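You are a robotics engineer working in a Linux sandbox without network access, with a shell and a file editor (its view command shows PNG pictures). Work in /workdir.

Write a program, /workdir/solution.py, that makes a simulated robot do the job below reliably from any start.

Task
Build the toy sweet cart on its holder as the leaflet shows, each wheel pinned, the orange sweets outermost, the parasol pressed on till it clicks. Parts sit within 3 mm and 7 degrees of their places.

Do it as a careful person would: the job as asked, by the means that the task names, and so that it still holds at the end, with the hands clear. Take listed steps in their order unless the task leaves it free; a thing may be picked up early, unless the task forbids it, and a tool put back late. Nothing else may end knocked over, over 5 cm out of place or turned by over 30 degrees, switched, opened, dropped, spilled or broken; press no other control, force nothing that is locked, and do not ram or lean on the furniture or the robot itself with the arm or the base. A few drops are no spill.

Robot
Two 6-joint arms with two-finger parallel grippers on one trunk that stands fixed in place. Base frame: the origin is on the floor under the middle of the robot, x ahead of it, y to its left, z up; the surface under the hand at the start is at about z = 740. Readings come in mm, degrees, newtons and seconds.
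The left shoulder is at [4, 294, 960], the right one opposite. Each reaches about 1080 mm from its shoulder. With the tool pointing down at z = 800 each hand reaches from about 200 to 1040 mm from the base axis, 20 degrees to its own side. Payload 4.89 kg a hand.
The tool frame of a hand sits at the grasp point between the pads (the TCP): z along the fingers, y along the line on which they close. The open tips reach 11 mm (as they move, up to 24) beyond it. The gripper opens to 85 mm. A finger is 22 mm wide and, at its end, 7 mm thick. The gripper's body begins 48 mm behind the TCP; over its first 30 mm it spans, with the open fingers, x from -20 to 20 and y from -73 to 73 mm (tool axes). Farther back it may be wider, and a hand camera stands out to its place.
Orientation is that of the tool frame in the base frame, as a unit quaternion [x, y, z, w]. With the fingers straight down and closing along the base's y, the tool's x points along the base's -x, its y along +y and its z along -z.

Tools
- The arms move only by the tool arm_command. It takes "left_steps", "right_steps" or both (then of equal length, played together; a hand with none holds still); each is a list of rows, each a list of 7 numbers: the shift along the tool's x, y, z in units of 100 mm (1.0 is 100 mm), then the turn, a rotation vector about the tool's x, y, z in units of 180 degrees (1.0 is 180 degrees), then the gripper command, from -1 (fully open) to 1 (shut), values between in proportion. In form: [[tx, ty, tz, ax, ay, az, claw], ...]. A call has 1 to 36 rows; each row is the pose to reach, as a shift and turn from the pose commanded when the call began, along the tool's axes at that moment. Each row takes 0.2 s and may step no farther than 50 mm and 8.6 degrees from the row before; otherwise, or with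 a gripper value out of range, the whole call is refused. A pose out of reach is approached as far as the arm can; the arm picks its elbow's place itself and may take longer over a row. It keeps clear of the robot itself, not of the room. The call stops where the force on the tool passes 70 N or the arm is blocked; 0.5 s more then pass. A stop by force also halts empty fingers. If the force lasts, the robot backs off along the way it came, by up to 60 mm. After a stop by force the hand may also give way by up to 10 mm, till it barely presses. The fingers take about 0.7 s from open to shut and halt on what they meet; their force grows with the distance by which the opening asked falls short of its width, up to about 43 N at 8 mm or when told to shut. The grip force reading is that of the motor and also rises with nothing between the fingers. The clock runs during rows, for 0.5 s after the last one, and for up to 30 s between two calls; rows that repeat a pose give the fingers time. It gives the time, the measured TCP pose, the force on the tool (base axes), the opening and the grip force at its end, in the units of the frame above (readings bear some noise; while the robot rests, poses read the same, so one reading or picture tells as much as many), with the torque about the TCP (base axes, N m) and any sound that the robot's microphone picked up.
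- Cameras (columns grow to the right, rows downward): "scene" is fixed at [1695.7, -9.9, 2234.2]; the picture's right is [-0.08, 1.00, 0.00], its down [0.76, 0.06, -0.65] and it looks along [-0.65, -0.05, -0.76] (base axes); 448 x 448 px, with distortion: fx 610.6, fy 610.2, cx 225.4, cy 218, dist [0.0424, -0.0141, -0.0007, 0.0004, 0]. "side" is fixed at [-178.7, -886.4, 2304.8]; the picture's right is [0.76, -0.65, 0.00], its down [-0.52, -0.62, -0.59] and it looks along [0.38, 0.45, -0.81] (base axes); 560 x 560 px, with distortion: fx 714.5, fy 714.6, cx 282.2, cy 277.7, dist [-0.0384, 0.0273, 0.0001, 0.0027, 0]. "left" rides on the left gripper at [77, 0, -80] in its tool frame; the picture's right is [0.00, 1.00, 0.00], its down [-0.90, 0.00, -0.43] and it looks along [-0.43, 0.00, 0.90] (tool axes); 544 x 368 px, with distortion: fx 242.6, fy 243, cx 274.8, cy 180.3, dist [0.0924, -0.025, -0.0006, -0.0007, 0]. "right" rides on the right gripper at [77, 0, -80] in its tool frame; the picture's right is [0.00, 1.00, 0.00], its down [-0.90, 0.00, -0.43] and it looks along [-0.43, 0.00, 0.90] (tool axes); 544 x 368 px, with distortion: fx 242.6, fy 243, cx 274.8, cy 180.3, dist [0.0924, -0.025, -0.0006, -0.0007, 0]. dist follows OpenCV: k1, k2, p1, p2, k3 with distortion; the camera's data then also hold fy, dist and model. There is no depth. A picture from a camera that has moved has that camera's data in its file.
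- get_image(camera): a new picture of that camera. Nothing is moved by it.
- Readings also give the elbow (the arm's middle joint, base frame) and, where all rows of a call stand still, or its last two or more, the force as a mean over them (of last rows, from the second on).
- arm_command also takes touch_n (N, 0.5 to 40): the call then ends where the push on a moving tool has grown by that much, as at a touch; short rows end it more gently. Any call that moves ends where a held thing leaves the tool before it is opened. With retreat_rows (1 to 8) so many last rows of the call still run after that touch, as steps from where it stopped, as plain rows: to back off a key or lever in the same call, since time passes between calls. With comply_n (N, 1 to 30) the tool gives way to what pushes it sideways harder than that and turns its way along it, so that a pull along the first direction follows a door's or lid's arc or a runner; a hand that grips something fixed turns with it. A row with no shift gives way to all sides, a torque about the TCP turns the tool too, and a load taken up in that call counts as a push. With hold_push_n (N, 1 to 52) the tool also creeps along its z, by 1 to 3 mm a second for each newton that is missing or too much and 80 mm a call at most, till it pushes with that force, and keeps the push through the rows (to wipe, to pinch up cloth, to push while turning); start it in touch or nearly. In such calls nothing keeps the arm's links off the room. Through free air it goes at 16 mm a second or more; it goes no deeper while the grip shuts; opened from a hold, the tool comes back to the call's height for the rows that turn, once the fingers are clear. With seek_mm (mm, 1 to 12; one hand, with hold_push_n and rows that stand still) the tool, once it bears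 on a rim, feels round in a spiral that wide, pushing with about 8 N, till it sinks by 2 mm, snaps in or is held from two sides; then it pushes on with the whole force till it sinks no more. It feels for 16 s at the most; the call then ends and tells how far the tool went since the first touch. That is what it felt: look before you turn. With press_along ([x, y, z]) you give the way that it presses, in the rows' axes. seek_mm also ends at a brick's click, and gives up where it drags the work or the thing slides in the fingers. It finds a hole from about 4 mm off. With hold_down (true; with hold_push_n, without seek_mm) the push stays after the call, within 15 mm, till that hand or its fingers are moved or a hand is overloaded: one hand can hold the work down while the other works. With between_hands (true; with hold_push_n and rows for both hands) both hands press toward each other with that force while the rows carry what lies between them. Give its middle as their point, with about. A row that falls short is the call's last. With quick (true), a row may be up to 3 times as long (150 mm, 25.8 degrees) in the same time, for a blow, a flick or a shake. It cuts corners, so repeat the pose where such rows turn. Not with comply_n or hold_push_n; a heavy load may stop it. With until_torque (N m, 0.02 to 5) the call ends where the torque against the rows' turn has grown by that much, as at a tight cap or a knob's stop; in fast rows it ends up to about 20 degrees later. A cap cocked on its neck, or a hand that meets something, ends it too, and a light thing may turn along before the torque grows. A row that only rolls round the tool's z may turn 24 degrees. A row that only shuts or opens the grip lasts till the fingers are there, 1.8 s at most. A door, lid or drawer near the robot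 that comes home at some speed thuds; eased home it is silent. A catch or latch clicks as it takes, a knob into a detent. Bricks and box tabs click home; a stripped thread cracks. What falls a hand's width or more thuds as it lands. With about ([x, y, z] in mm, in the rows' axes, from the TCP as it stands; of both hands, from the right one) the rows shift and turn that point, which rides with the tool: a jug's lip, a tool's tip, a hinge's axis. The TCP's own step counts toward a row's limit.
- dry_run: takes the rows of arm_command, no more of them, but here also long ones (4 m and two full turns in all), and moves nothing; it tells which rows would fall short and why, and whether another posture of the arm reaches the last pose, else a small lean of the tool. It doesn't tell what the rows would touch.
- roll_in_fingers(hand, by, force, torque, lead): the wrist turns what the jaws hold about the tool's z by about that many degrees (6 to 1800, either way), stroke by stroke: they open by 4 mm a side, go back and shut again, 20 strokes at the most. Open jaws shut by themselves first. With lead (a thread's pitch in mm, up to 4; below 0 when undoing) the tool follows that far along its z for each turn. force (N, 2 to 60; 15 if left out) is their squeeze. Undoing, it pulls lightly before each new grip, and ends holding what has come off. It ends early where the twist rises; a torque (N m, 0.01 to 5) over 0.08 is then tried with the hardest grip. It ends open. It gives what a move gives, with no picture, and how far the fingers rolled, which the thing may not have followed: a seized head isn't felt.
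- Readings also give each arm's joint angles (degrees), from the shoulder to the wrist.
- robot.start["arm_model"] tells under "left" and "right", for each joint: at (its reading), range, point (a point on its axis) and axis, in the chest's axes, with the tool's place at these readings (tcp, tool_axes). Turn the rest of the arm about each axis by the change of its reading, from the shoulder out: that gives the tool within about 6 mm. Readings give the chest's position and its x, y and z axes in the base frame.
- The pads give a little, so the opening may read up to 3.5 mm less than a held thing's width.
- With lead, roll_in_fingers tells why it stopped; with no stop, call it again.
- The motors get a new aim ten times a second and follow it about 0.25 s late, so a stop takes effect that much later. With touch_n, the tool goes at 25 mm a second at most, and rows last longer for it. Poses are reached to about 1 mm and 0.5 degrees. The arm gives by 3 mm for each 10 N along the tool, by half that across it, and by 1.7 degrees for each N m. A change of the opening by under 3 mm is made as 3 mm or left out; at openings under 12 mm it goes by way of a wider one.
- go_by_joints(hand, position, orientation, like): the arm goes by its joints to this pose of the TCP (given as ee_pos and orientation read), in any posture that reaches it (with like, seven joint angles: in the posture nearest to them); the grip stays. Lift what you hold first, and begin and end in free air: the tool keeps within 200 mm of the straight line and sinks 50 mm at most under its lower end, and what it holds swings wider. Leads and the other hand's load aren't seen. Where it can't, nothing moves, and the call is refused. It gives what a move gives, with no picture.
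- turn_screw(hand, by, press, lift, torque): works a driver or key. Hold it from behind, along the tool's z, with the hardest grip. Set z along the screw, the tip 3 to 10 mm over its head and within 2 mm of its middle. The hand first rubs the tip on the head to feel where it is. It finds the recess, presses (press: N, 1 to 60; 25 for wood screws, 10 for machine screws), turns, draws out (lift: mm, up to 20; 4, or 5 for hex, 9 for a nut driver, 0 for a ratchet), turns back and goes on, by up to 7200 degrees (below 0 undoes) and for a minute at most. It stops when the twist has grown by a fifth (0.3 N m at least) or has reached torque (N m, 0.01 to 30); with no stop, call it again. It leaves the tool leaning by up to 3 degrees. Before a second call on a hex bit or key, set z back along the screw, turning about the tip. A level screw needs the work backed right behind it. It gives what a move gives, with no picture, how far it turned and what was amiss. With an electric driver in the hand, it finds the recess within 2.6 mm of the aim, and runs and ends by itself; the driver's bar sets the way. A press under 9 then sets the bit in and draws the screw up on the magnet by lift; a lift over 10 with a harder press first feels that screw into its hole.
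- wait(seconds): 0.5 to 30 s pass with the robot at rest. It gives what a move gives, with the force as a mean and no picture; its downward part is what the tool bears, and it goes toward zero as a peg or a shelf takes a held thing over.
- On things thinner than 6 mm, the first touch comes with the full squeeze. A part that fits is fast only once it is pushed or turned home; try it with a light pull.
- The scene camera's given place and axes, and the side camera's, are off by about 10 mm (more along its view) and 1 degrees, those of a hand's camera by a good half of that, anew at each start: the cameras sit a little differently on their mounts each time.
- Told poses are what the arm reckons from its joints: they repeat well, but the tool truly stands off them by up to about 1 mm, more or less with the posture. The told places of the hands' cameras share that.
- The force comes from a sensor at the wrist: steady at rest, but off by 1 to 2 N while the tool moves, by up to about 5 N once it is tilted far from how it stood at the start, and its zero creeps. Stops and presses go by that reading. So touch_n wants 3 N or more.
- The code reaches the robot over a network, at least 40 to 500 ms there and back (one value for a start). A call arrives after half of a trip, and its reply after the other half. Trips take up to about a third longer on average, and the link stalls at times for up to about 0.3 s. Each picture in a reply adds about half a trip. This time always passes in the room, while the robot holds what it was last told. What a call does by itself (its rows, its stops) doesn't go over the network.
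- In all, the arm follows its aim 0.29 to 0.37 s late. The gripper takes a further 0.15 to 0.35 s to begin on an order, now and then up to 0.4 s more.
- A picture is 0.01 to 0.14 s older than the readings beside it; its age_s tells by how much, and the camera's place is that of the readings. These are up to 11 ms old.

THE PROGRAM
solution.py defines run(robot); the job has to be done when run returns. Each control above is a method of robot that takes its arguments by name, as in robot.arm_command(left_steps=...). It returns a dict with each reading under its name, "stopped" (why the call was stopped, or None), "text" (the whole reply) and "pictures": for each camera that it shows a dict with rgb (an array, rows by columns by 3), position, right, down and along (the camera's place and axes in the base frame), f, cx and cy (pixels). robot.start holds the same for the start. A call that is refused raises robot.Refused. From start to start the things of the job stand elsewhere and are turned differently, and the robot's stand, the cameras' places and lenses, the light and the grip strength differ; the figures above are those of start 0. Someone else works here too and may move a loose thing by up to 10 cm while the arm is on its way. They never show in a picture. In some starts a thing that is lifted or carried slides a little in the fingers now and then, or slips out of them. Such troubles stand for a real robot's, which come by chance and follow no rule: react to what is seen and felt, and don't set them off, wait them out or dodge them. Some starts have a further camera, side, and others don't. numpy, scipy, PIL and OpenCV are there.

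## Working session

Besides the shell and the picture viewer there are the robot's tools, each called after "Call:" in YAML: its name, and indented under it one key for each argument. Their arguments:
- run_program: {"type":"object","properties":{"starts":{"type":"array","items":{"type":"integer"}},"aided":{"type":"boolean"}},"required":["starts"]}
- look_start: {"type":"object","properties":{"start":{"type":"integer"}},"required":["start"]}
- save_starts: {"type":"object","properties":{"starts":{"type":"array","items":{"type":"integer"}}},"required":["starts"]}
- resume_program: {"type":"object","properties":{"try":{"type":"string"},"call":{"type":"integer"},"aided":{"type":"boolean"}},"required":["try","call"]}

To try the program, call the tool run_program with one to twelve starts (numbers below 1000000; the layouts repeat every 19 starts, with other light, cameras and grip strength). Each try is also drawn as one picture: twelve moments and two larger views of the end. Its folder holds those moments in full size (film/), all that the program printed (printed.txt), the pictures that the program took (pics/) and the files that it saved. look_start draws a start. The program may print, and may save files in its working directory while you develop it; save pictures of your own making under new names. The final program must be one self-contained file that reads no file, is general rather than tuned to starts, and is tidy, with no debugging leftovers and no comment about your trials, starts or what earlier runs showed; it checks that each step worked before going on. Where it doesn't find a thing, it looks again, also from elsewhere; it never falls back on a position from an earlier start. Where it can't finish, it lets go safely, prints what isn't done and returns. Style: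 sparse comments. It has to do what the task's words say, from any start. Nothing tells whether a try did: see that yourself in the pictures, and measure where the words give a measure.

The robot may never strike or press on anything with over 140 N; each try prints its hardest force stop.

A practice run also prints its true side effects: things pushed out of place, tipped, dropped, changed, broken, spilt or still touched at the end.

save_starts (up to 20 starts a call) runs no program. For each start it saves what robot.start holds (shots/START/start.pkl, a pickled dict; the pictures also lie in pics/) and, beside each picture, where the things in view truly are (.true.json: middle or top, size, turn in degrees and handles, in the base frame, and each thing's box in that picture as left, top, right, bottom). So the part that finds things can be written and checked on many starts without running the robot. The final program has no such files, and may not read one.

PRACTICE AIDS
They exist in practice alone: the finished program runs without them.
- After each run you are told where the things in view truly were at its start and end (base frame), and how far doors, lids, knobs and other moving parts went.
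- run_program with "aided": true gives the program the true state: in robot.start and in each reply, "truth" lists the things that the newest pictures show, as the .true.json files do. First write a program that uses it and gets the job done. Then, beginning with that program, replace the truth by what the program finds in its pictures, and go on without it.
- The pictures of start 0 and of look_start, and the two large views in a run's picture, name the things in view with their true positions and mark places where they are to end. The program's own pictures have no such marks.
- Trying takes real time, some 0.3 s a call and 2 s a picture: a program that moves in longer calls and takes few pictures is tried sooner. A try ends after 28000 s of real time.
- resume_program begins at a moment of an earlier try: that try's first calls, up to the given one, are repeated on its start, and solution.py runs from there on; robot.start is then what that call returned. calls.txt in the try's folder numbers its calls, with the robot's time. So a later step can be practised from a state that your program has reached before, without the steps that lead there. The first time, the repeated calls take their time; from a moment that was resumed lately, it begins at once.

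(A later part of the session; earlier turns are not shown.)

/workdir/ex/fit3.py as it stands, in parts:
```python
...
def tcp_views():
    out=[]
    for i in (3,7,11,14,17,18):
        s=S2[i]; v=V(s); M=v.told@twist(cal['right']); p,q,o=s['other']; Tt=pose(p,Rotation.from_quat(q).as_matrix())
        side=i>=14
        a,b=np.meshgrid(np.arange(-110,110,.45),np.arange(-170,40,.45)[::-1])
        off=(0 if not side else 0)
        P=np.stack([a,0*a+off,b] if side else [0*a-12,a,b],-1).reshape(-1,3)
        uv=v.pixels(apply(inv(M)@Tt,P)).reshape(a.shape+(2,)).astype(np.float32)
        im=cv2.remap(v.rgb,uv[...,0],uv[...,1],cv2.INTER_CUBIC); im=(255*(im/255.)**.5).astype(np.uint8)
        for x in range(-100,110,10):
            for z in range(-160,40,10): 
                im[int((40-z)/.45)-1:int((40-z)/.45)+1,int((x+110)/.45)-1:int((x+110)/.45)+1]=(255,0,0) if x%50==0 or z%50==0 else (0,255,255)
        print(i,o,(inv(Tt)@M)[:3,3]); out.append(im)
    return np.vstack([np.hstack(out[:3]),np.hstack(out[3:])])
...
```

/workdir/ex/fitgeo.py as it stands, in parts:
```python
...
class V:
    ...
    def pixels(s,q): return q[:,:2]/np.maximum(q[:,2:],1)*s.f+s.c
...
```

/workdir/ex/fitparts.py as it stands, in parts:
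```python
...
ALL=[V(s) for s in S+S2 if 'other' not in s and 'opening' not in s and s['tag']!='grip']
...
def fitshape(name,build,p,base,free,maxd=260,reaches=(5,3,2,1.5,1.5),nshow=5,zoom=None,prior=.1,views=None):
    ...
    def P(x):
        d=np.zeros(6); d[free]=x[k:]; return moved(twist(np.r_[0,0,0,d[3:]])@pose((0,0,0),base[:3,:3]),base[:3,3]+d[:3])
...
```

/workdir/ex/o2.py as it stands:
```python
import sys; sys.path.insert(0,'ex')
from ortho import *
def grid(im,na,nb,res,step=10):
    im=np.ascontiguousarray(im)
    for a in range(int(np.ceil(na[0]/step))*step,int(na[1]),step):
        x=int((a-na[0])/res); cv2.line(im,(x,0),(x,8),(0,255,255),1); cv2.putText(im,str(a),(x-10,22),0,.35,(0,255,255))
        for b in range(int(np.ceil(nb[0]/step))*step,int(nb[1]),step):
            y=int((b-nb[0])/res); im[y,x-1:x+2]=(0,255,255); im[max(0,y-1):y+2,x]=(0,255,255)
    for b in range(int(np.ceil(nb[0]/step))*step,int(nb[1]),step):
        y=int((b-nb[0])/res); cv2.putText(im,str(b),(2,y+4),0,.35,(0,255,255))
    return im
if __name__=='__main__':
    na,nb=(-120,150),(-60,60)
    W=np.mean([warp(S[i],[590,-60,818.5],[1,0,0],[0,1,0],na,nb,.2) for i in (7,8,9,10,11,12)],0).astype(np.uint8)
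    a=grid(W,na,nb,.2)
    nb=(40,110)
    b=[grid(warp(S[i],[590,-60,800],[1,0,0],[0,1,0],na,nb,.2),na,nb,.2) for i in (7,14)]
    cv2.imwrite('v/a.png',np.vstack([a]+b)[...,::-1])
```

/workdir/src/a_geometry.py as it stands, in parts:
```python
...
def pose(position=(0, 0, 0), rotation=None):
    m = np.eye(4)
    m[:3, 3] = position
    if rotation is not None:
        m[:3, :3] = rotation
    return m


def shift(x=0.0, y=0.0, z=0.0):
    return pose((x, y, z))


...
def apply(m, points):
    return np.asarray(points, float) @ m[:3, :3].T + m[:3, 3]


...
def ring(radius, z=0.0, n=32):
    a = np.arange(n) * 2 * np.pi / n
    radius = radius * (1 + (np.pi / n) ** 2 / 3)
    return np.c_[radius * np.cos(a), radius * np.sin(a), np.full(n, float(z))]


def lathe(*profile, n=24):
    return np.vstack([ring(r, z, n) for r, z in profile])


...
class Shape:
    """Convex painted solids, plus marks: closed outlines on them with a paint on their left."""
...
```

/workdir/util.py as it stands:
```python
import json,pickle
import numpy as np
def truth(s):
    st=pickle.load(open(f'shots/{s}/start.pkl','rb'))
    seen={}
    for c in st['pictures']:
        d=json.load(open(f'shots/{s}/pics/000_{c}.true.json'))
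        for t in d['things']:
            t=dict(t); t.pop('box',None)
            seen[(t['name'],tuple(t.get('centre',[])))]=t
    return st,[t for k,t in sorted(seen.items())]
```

View /workdir/v/a.png

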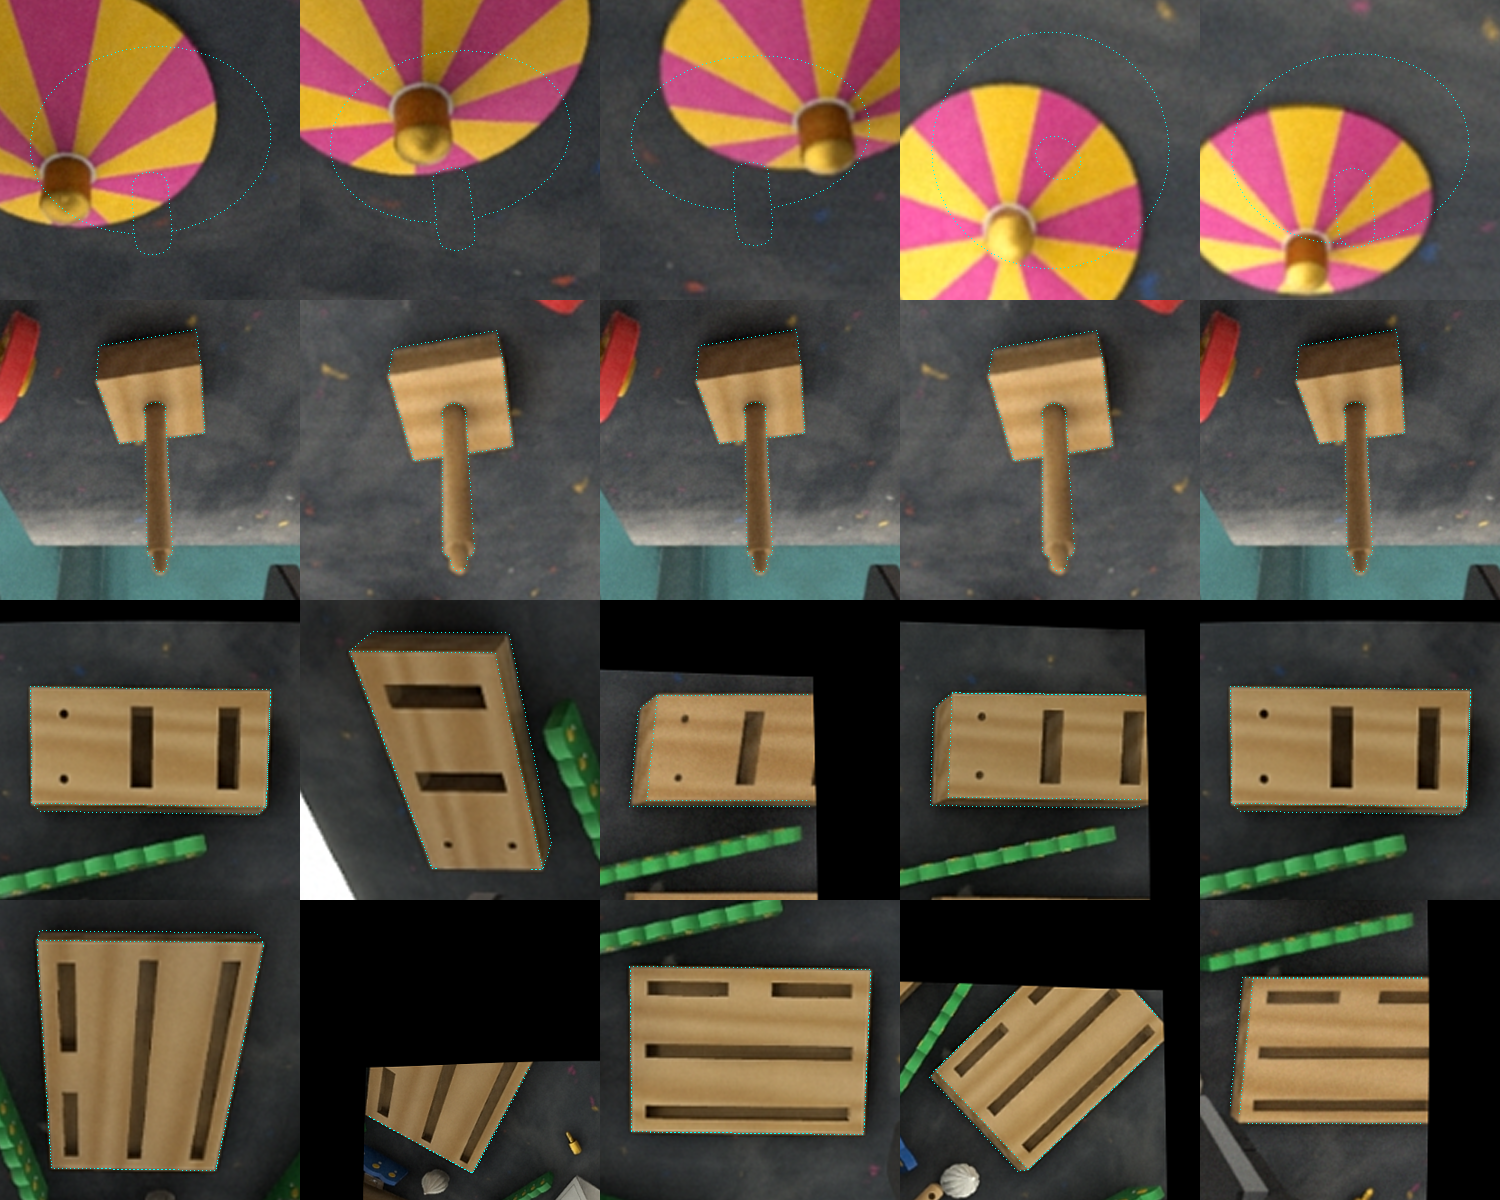

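```bash
cd /workdir; sed -i 's/(3,7,11,14,17,18)/(4,8,12,15,17,18)/; s/0\*a-12/0*a+12/' ex/fit3.py; python3 - <<'E'
import pickle
S=pickle.load(open('/workdir/runs/004_start0/shots.pkl','rb'))
print([(i,s['cam'],s['tag'],'other' in s) for i,s in enumerate(S[:20])])
E
sed -i 's/(4,8,12,15,17,18)/(3,7,11,15,17,18)/' ex/fit3.py; python3 ex/fit3.py
```

```text
[(0, 'right', 'grip', False), (1, 'right', 'gripfar', True), (2, 'right', 'grip', False), (3, 'right', 'g-1.0', True), (4, 'left', 'g-1.0', False), (5, 'right', 'g-0.3', True), (6, 'left', 'g-0.3', False), (7, 'right', 'g0.3', True), (8, 'left', 'g0.3', False), (9, 'right', 'g0.7', True), (10, 'left', 'g0.7', False), (11, 'right', 'g1.0', True), (12, 'left', 'g1.0', False), (13, 'right', 'grip', False), (14, 'right', 'grip', False), (15, 'right', 'gripfar', True), (16, 'right', 'grip', False), (17, 'right', 'g-1.0', True), (18, 'right', 'g1.0', True), (19, 'right', 'grip', False)]
[ 747.18 -318.93  777.88]
parasol 4 med 0.36 {'R': 44.1, 'z0': -0.07, 'rc': 7.21, 'hc': 27.08, 'rk': 7.23, 'hk': 34.28, 'H': 38.97} [ 746.79 -319.19  740.  ] [-0.39 -0.25]
3 85.0 [190.64   1.76 -56.4 ]
7 29.2 [190.84   1.76 -56.3 ]
11 0.0 [190.74   1.76 -56.3 ]
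15 85.0 [  -0.3  -322.65 -167.66]
17 85.0 [   0.42 -189.83  -54.72]
18 0.0 [   0.42 -189.73  -54.72]
```

View /workdir/v/a.png

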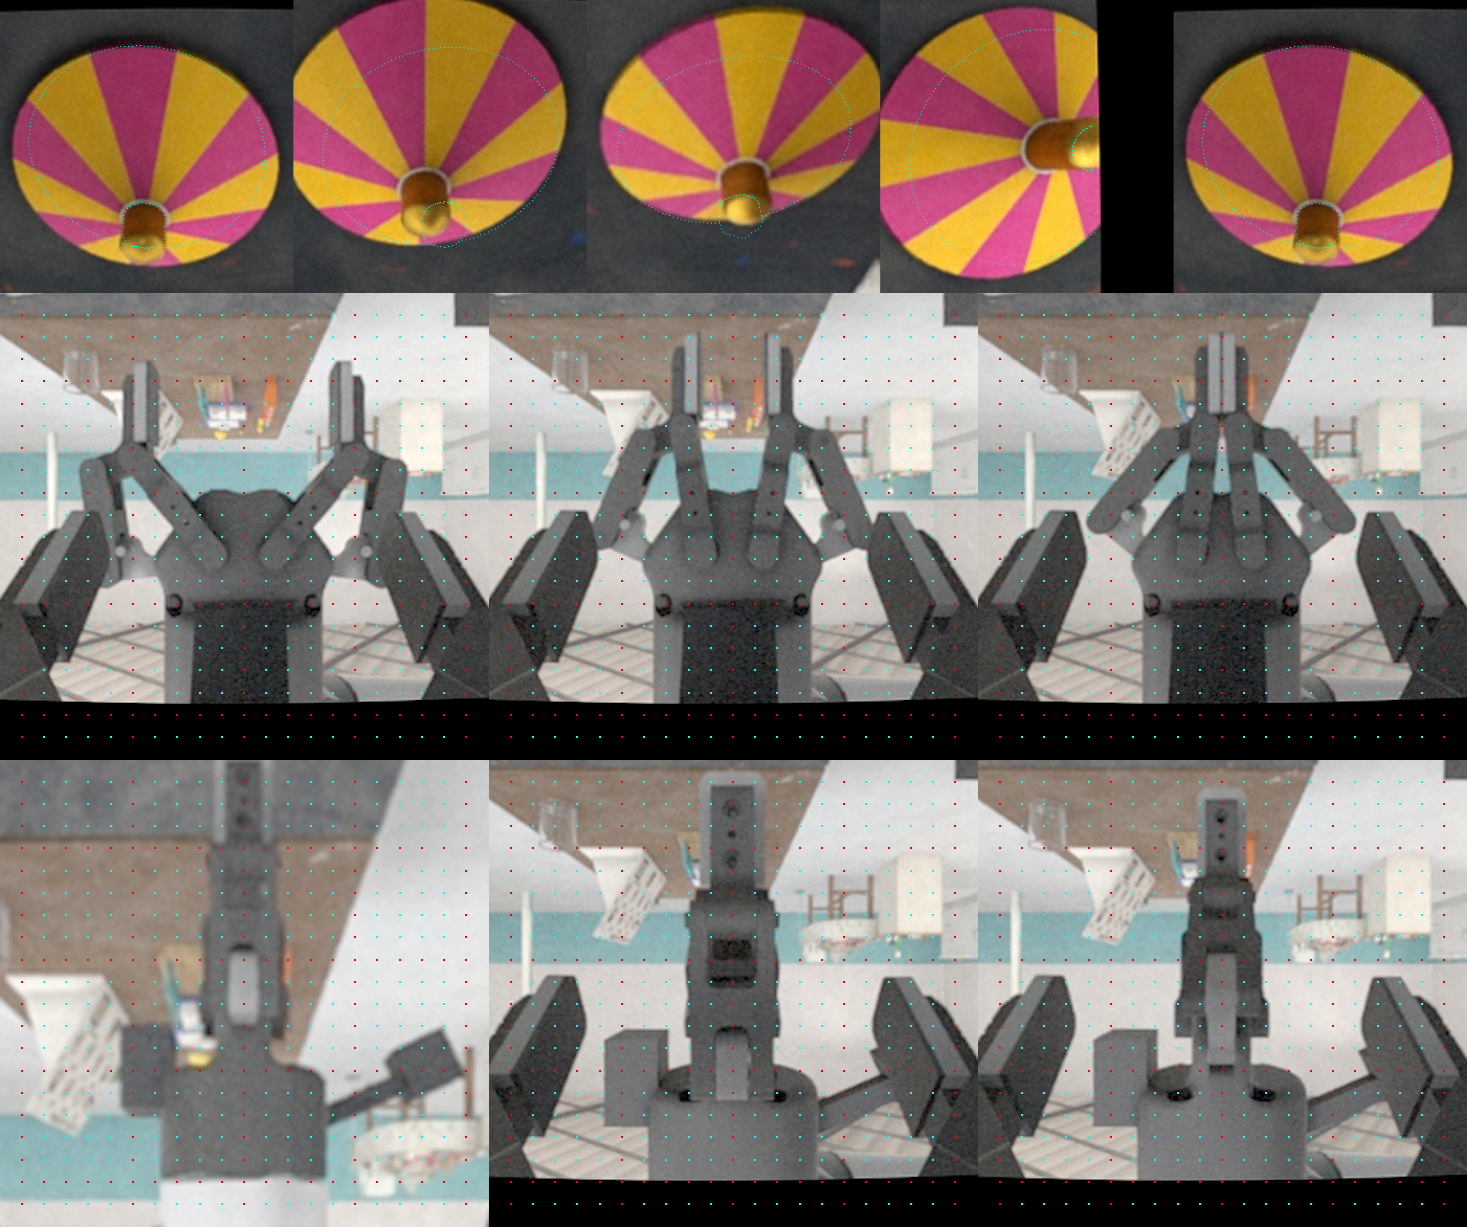

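```bash
cd /workdir; cat > ex/fit5.py <<'E'
import sys; sys.path.insert(0,'ex')
from fit2 import *
def disc(v):
    hsv=cv2.cvtColor(v.rgb,cv2.COLOR_RGB2HSV); mag=((hsv[...,0]>155)&(hsv[...,0]<172)&(hsv[...,1]>100)&(hsv[...,2]>50))
    m=(mag|((hsv[...,0]>15)&(hsv[...,0]<32)&(hsv[...,1]>130)&(hsv[...,2]>50))).astype(np.uint8)
    m=cv2.morphologyEx(m,cv2.MORPH_CLOSE,np.ones((3,3))); n,l=cv2.connectedComponents(m); k=np.bincount(l[mag]); k[0]=0
    c=max(cv2.findContours((l==k.argmax()).astype(np.uint8),cv2.RETR_EXTERNAL,cv2.CHAIN_APPROX_NONE)[0],key=len)[:,0].astype(float)
    return c[v.mask[c[:,1].astype(int),c[:,0].astype(int)]>0]
def getv(s): return [v for v in ALL if v.pic is s][0]
def circ(vs):
    C=[disc(v) for v in vs]
    def f(x):
        r=[]
        for v,c in zip(vs,C):
            d=np.c_[(c-v.c)/v.f,np.ones(len(c))]@v.pose[:3,:3].T; o=v.pose[:3,3]; P=o+d*((x[2]-o[2])/d[:,2:])
            r.append(norm(P[:,:2]-x[:2],axis=1)-x[3])
        return np.concatenate(r)
    r=least_squares(f,[760,-330,742,45],loss='soft_l1'); r=least_squares(f,r.x,loss='cauchy',f_scale=.5); return r.x,np.median(abs(r.fun))
print('run3',circ([getv(S[i]) for i in(23,24,6,21)]))
for i in(20,21,23,24,25,26,27,28): print(i,circ([getv(S2[i])]))
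x,_=circ([getv(S2[i]) for i in(23,24,25,26,27,28)]); print(x,_)
vs=[v for v in ALL if any(v.pic is s for s in S2[23:])]
def parasol(g): return Shape([(lathe((g.R,g.z0),(g.R,g.z0+1),(g.rc,g.hc),n=48),1),(lathe((g.rk,g.hc),(g.rk,g.hk),(2,g.H)),2)],[(ring(g.rc,g.hc)[::-1],1)])
cv2.imwrite('v/a.png',fitshape('parasol',parasol,dict(R=x[3],z0=x[2]-741,rc=8,hc=x[2]-740+24,rk=6.5,hk=x[2]-740+40,H=x[2]-740+46),shift(x[0],x[1],740),[0,1],views=vs,reaches=(7,5,3,2,1.5,1.5))[...,::-1])
E
python3 ex/fit5.py
```

```text
run3 (array([ 799.9 , -353.4 ,  741.95,   50.8 ]), np.float64(0.4900482774808381))
20 (array([ 600.33, -512.79,  867.02,    0.  ]), np.float64(5.972808861009716e-06))
21 (array([ 680.25, -448.22,  901.4 ,    0.  ]), np.float64(1.4642832976968163e-07))
23 (array([ 760.52, -218.99,  870.46,    0.  ]), np.float64(1.0650973289360187e-07))
24 (array([ 660.84, -259.15,  870.17,    0.  ]), np.float64(1.0404981790245935e-07))
25 (array([ 602.11, -359.18,  881.88,    0.  ]), np.float64(1.051821397870665e-06))
26 (array([ 476.83, -352.7 ,  850.39,    0.  ]), np.float64(4.257064222617259e-06))
27 (array([ 604.11, -228.71,  850.58,    0.  ]), np.float64(1.0108295737245869e-07))
28 (array([ 604.73, -328.51,  912.22,    0.  ]), np.float64(1.0008865291500483e-07))
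[ 736.83 -318.99  741.38   51.04] 0.7394567418199856
parasol 4 med 0.23 {'R': 50.09, 'z0': 1.76, 'rc': 7.76, 'hc': 21.69, 'rk': 7.77, 'hk': 40.91, 'H': 47.38} [ 736.4  -318.55  740.  ] [-0.44  0.44]
```

View /workdir/v/a.png

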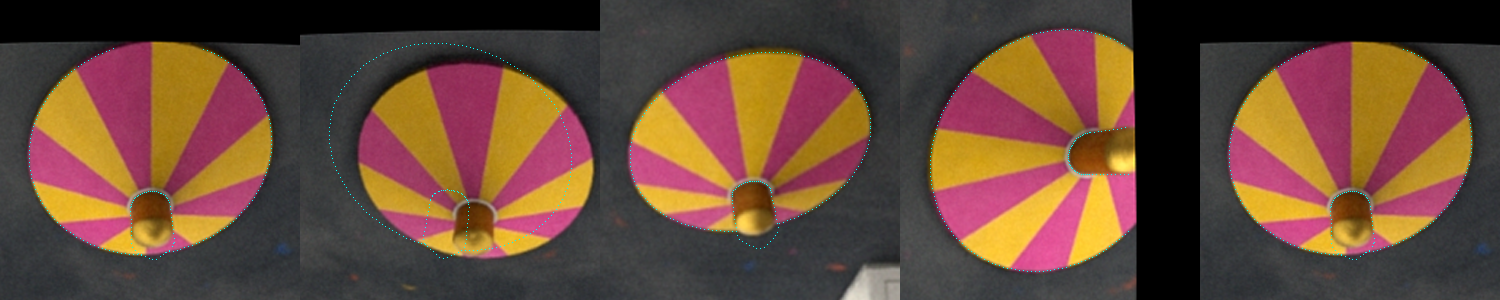

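```bash
cd /workdir; cat > ex/fit6.py <<'E'
import sys; sys.path.insert(0,'ex')
from fit2 import *
vs=[v for v in ALL if any(v.pic is s for s in S2[24:])]
def parasol(g): return Shape([(lathe((g.R,g.z0),(g.R,g.z0+1),(g.rc,g.hc),n=48),1),(lathe((g.rk,g.hc),(g.rk,g.hk),(g.rm,g.H-1.5),(1,g.H)),2)],[(ring(g.rc,g.hc)[::-1],1)])
r=fitshape('parasol',parasol,dict(R=50,z0=1.5,rc=9,hc=22,rk=7.5,hk=38,rm=4.5,H=43),shift(736.4,-318.6,740),[0,1],views=vs,reaches=(3,2,1.5,1.5,1.2),maxd=330)
sys.path.insert(0,'ex')
from o2 import grid,warp
def wv(v,o,a,b,na,nb,res):
    A,B=np.meshgrid(np.arange(*na,res),np.arange(*nb,res)); P=np.array(o)+A[...,None]*np.array(a)+B[...,None]*np.array(b)
    uv=v.pixels(apply(inv(v.pose),P.reshape(-1,3))).reshape(A.shape+(2,)).astype(np.float32)
    return grid(cv2.remap(v.rgb,uv[...,0],uv[...,1],cv2.INTER_CUBIC),na,nb,res)
g=lambda s:[v for v in ALL if v.pic is s][0]
a=wv(g(S2[35]),[464.7,174.4,763],[0,1,0],[1,0,0],(-75,75),(-37.5,37.5),.25)
b=wv(g(S2[35]),[625,189.3,756],[0,1,0],[1,0,0],(-90,90),(-60,60),.4)
c=wv(g(S[14]),[575,-70.7,740],[1,0,0],[0,0,-1],(-10,170),(-120,0),.4)
d=wv(g(S[20]),[575,-70.7-33,740],[1,0,0],[0,0,-1],(60,170),(-110,-50),.25)
e=wv(g(S[7]),[575,-70.7,822],[1,0,0],[0,1,0],(90,150),(-45,45),.3)
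row=np.hstack([a,b,c]); row2=np.zeros((300,1500,3),np.uint8); row2[:240,:440]=d; row2[:,450:650]=e
row2[:,700:1000]=wv(g(S[20]),[575,-70.7,833],[1,0,0],[0,1,0],(-15,15),(-15,15),.1)
row2[:,1000:1300]=wv(g(S[9]),[575,-70.7,833],[1,0,0],[0,1,0],(-15,15),(-15,15),.1)
cv2.imwrite('v/a.png',np.vstack([r,row,row2])[...,::-1])
E
python3 ex/fit6.py
```

```text
parasol 4 med 0.21 {'R': 50.03, 'z0': 1.97, 'rc': 7.83, 'hc': 21.97, 'rk': 7.79, 'hk': 36.4, 'rm': 3.56, 'H': 41.43} [ 736.27 -318.52  740.  ] [-0.13  0.08]
```

View /workdir/v/a.png

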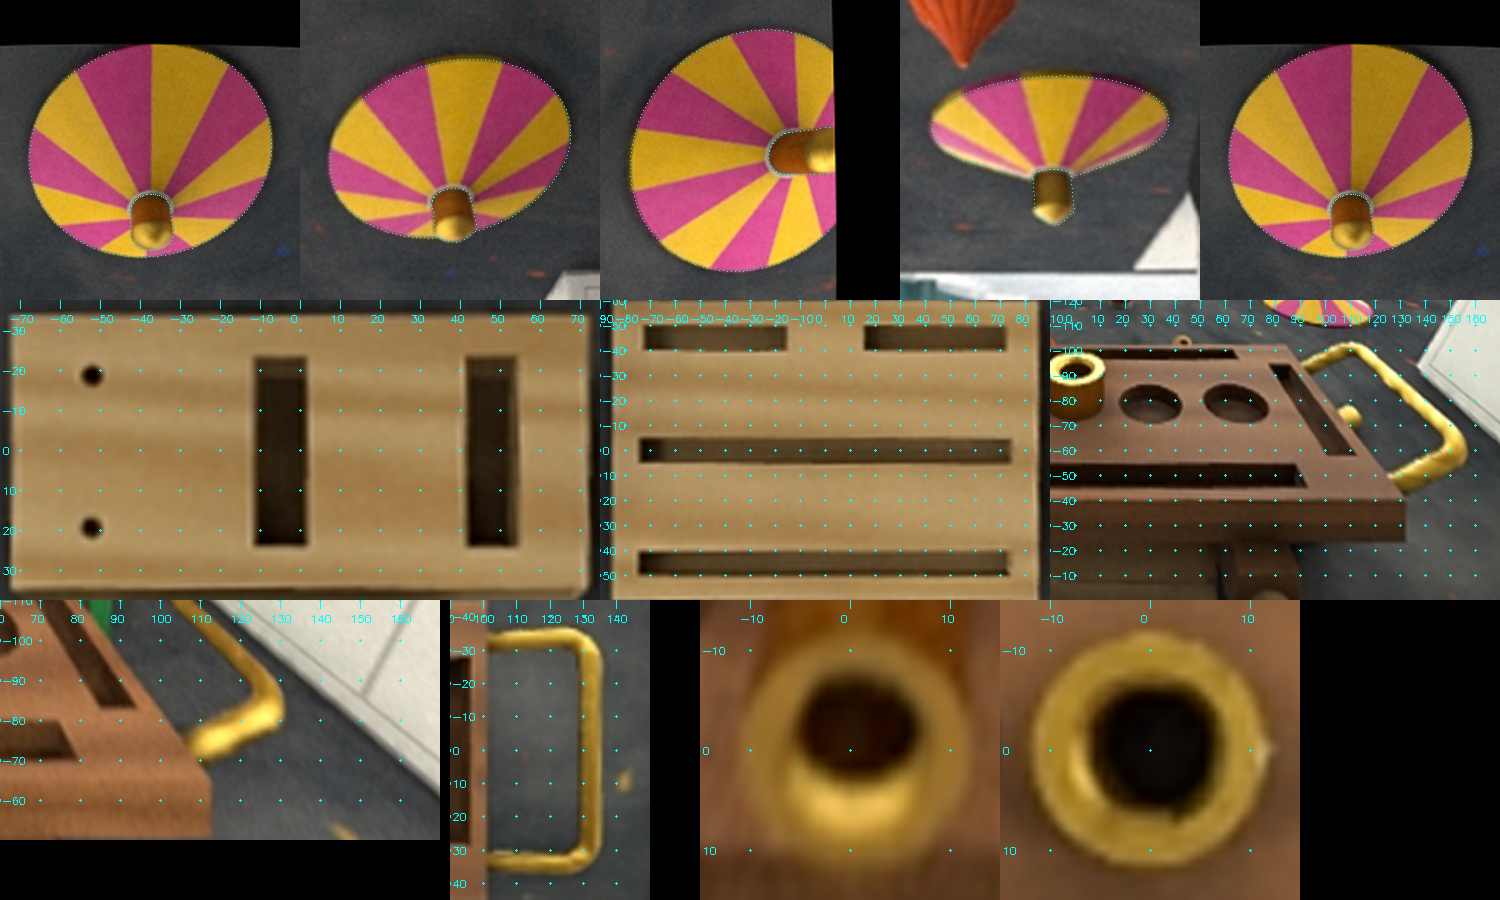

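```bash
cd /workdir; cat > ex/col.py <<'E'
import sys; sys.path.insert(0,'.')
from util import *
import cv2
np.set_printoptions(suppress=True,precision=2,linewidth=200)
H=np.zeros((2,200,360))
ims=[]
for s in range(19):
    st,T=truth(s); o=[]
    for c in('left','right'):
        im=cv2.GaussianBlur(st['pictures'][c]['rgb'].astype(np.float32),(0,0),.8)
        top=im[:215].reshape(-1,3); mx=top.max(1); sat=(mx-top.min(1))/mx
        g=top[(sat<.3)&(mx<140)&(mx>25)]; tb=np.median(g/g.mean(1,keepdims=True),0)
        fin=np.median(im[335:360,10:90].reshape(-1,3),0)
        br=im.reshape(-1,3); br=br[(br.max(1)<245)&(br.min(1)>140)&(np.ptp(br,axis=1)<45)]
        o.append((tb,round(float(np.median(g))),np.median(br/br.mean(1,keepdims=True),0) if len(br) else 0))
        for k,x in enumerate((im,im/tb*[.97,1,1.03])):
            hsv=cv2.cvtColor((x/255).astype(np.float32),cv2.COLOR_RGB2HSV)
            flat=cv2.morphologyEx(im,cv2.MORPH_GRADIENT,np.ones((3,3))).max(2)<25
            m=flat&(hsv[...,2]>.16)
            np.add.at(H[k],((hsv[...,1][m]*199).astype(int),((hsv[...,0][m]+60)%360).astype(int)),1)
        if c=='left' and s<12: ims.append(cv2.resize(st['pictures'][c]['rgb'],None,fx=.66,fy=.66,interpolation=cv2.INTER_AREA))
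    print(s,*o)
out=[]
for h in H:
    a=cv2.applyColorMap(np.clip(np.log1p(h)*40,0,255).astype(np.uint8),cv2.COLORMAP_INFERNO); a=cv2.resize(a,(1436,300),interpolation=cv2.INTER_NEAREST)
    for d in range(-60,300,10): cv2.putText(a,str(d),((d+60)*1436//360,298),0,.35,(0,255,0)); a[::30,(d+60)*1436//360]=(0,255,0)
    out.append(a)
cv2.imwrite('v/a.png',np.vstack(out+[np.vstack([np.hstack(ims[i:i+4]) for i in(0,4,8)])[...,::-1]]))
E
python3 ex/col.py
```

```text
0 (array([0.98, 1.01, 1.01], dtype=float32), 68, array([1.03, 1.02, 0.95], dtype=float32)) (array([0.99, 1.  , 1.01], dtype=float32), 74, array([0.99, 1.01, 1.  ], dtype=float32))
1 (array([0.97, 1.01, 1.02], dtype=float32), 73, array([1.01, 1.01, 0.98], dtype=float32)) (array([0.96, 0.99, 1.05], dtype=float32), 79, array([1.02, 1.  , 0.98], dtype=float32))
2 (array([1.04, 1.03, 0.93], dtype=float32), 65, array([1.09, 1.03, 0.88], dtype=float32)) (array([1.1 , 1.01, 0.9 ], dtype=float32), 75, array([1.06, 1.01, 0.93], dtype=float32))
3 (array([1.02, 1.01, 0.97], dtype=float32), 53, array([1.03, 1.01, 0.97], dtype=float32)) (array([0.98, 1.01, 1.01], dtype=float32), 84, array([1.03, 1.01, 0.96], dtype=float32))
4 (array([0.98, 1.  , 1.02], dtype=float32), 89, array([1.02, 1.01, 0.97], dtype=float32)) (array([0.96, 1.01, 1.03], dtype=float32), 66, array([0.96, 1.02, 1.03], dtype=float32))
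5 (array([0.98, 0.99, 1.03], dtype=float32), 91, array([1., 1., 1.], dtype=float32)) (array([0.95, 0.99, 1.06], dtype=float32), 79, array([0.95, 1.  , 1.04], dtype=float32))
6 (array([0.99, 1.01, 1.  ], dtype=float32), 93, array([1.01, 1.02, 0.98], dtype=float32)) (array([0.97, 1.01, 1.03], dtype=float32), 100, array([0.96, 1.02, 1.02], dtype=float32))
7 (array([1.02, 1.  , 0.98], dtype=float32), 75, array([1.06, 1.01, 0.93], dtype=float32)) (array([0.99, 1.01, 1.  ], dtype=float32), 72, array([1.04, 1.02, 0.94], dtype=float32))
8 (array([1.04, 1.01, 0.95], dtype=float32), 65, array([1.08, 1.01, 0.91], dtype=float32)) (array([1.01, 1.02, 0.97], dtype=float32), 94, array([1., 1., 1.], dtype=float32))
9 (array([0.98, 1.  , 1.02], dtype=float32), 74, array([1.  , 1.  , 0.99], dtype=float32)) (array([0.93, 1.01, 1.06], dtype=float32), 50, array([0.95, 1.  , 1.05], dtype=float32))
10 (array([1.02, 1.01, 0.97], dtype=float32), 57, array([1.  , 1.01, 0.99], dtype=float32)) (array([1.03, 1.  , 0.97], dtype=float32), 51, array([1.01, 1.  , 0.99], dtype=float32))
11 (array([1.03, 0.99, 0.98], dtype=float32), 51, array([1.07, 1.  , 0.93], dtype=float32)) (array([0.99, 1.  , 1.01], dtype=float32), 59, array([1.01, 1.  , 0.99], dtype=float32))
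12 (array([0.96, 1.01, 1.03], dtype=float32), 69, array([0.97, 1.01, 1.02], dtype=float32)) (array([0.93, 1.  , 1.07], dtype=float32), 69, array([0.99, 1.  , 1.  ], dtype=float32))
13 (array([1.03, 1.02, 0.95], dtype=float32), 63, array([1.06, 1.02, 0.91], dtype=float32)) (array([1.02, 1.01, 0.97], dtype=float32), 77, array([1.02, 1.01, 0.96], dtype=float32))
14 (array([0.99, 1.  , 1.02], dtype=float32), 57, array([1.04, 1.01, 0.96], dtype=float32)) (array([0.99, 1.  , 1.01], dtype=float32), 61, array([1.05, 1.01, 0.95], dtype=float32))
15 (array([0.94, 1.01, 1.04], dtype=float32), 66, array([0.95, 1.02, 1.04], dtype=float32)) (array([0.96, 1.02, 1.03], dtype=float32), 64, array([0.96, 1.02, 1.03], dtype=float32))
16 (array([0.98, 1.  , 1.02], dtype=float32), 73, array([0.99, 1.01, 1.01], dtype=float32)) (array([0.96, 1.01, 1.03], dtype=float32), 60, array([0.97, 1.01, 1.02], dtype=float32))
17 (array([0.92, 1.02, 1.07], dtype=float32), 56, array([0.97, 1.02, 1.01], dtype=float32)) (array([0.98, 0.99, 1.04], dtype=float32), 66, array([1.03, 1.  , 0.98], dtype=float32))
18 (array([0.97, 1.02, 1.01], dtype=float32), 74, array([1.01, 1.02, 0.96], dtype=float32)) (array([0.99, 1.02, 0.99], dtype=float32), 85, array([0.99, 1.03, 0.98], dtype=float32))
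```

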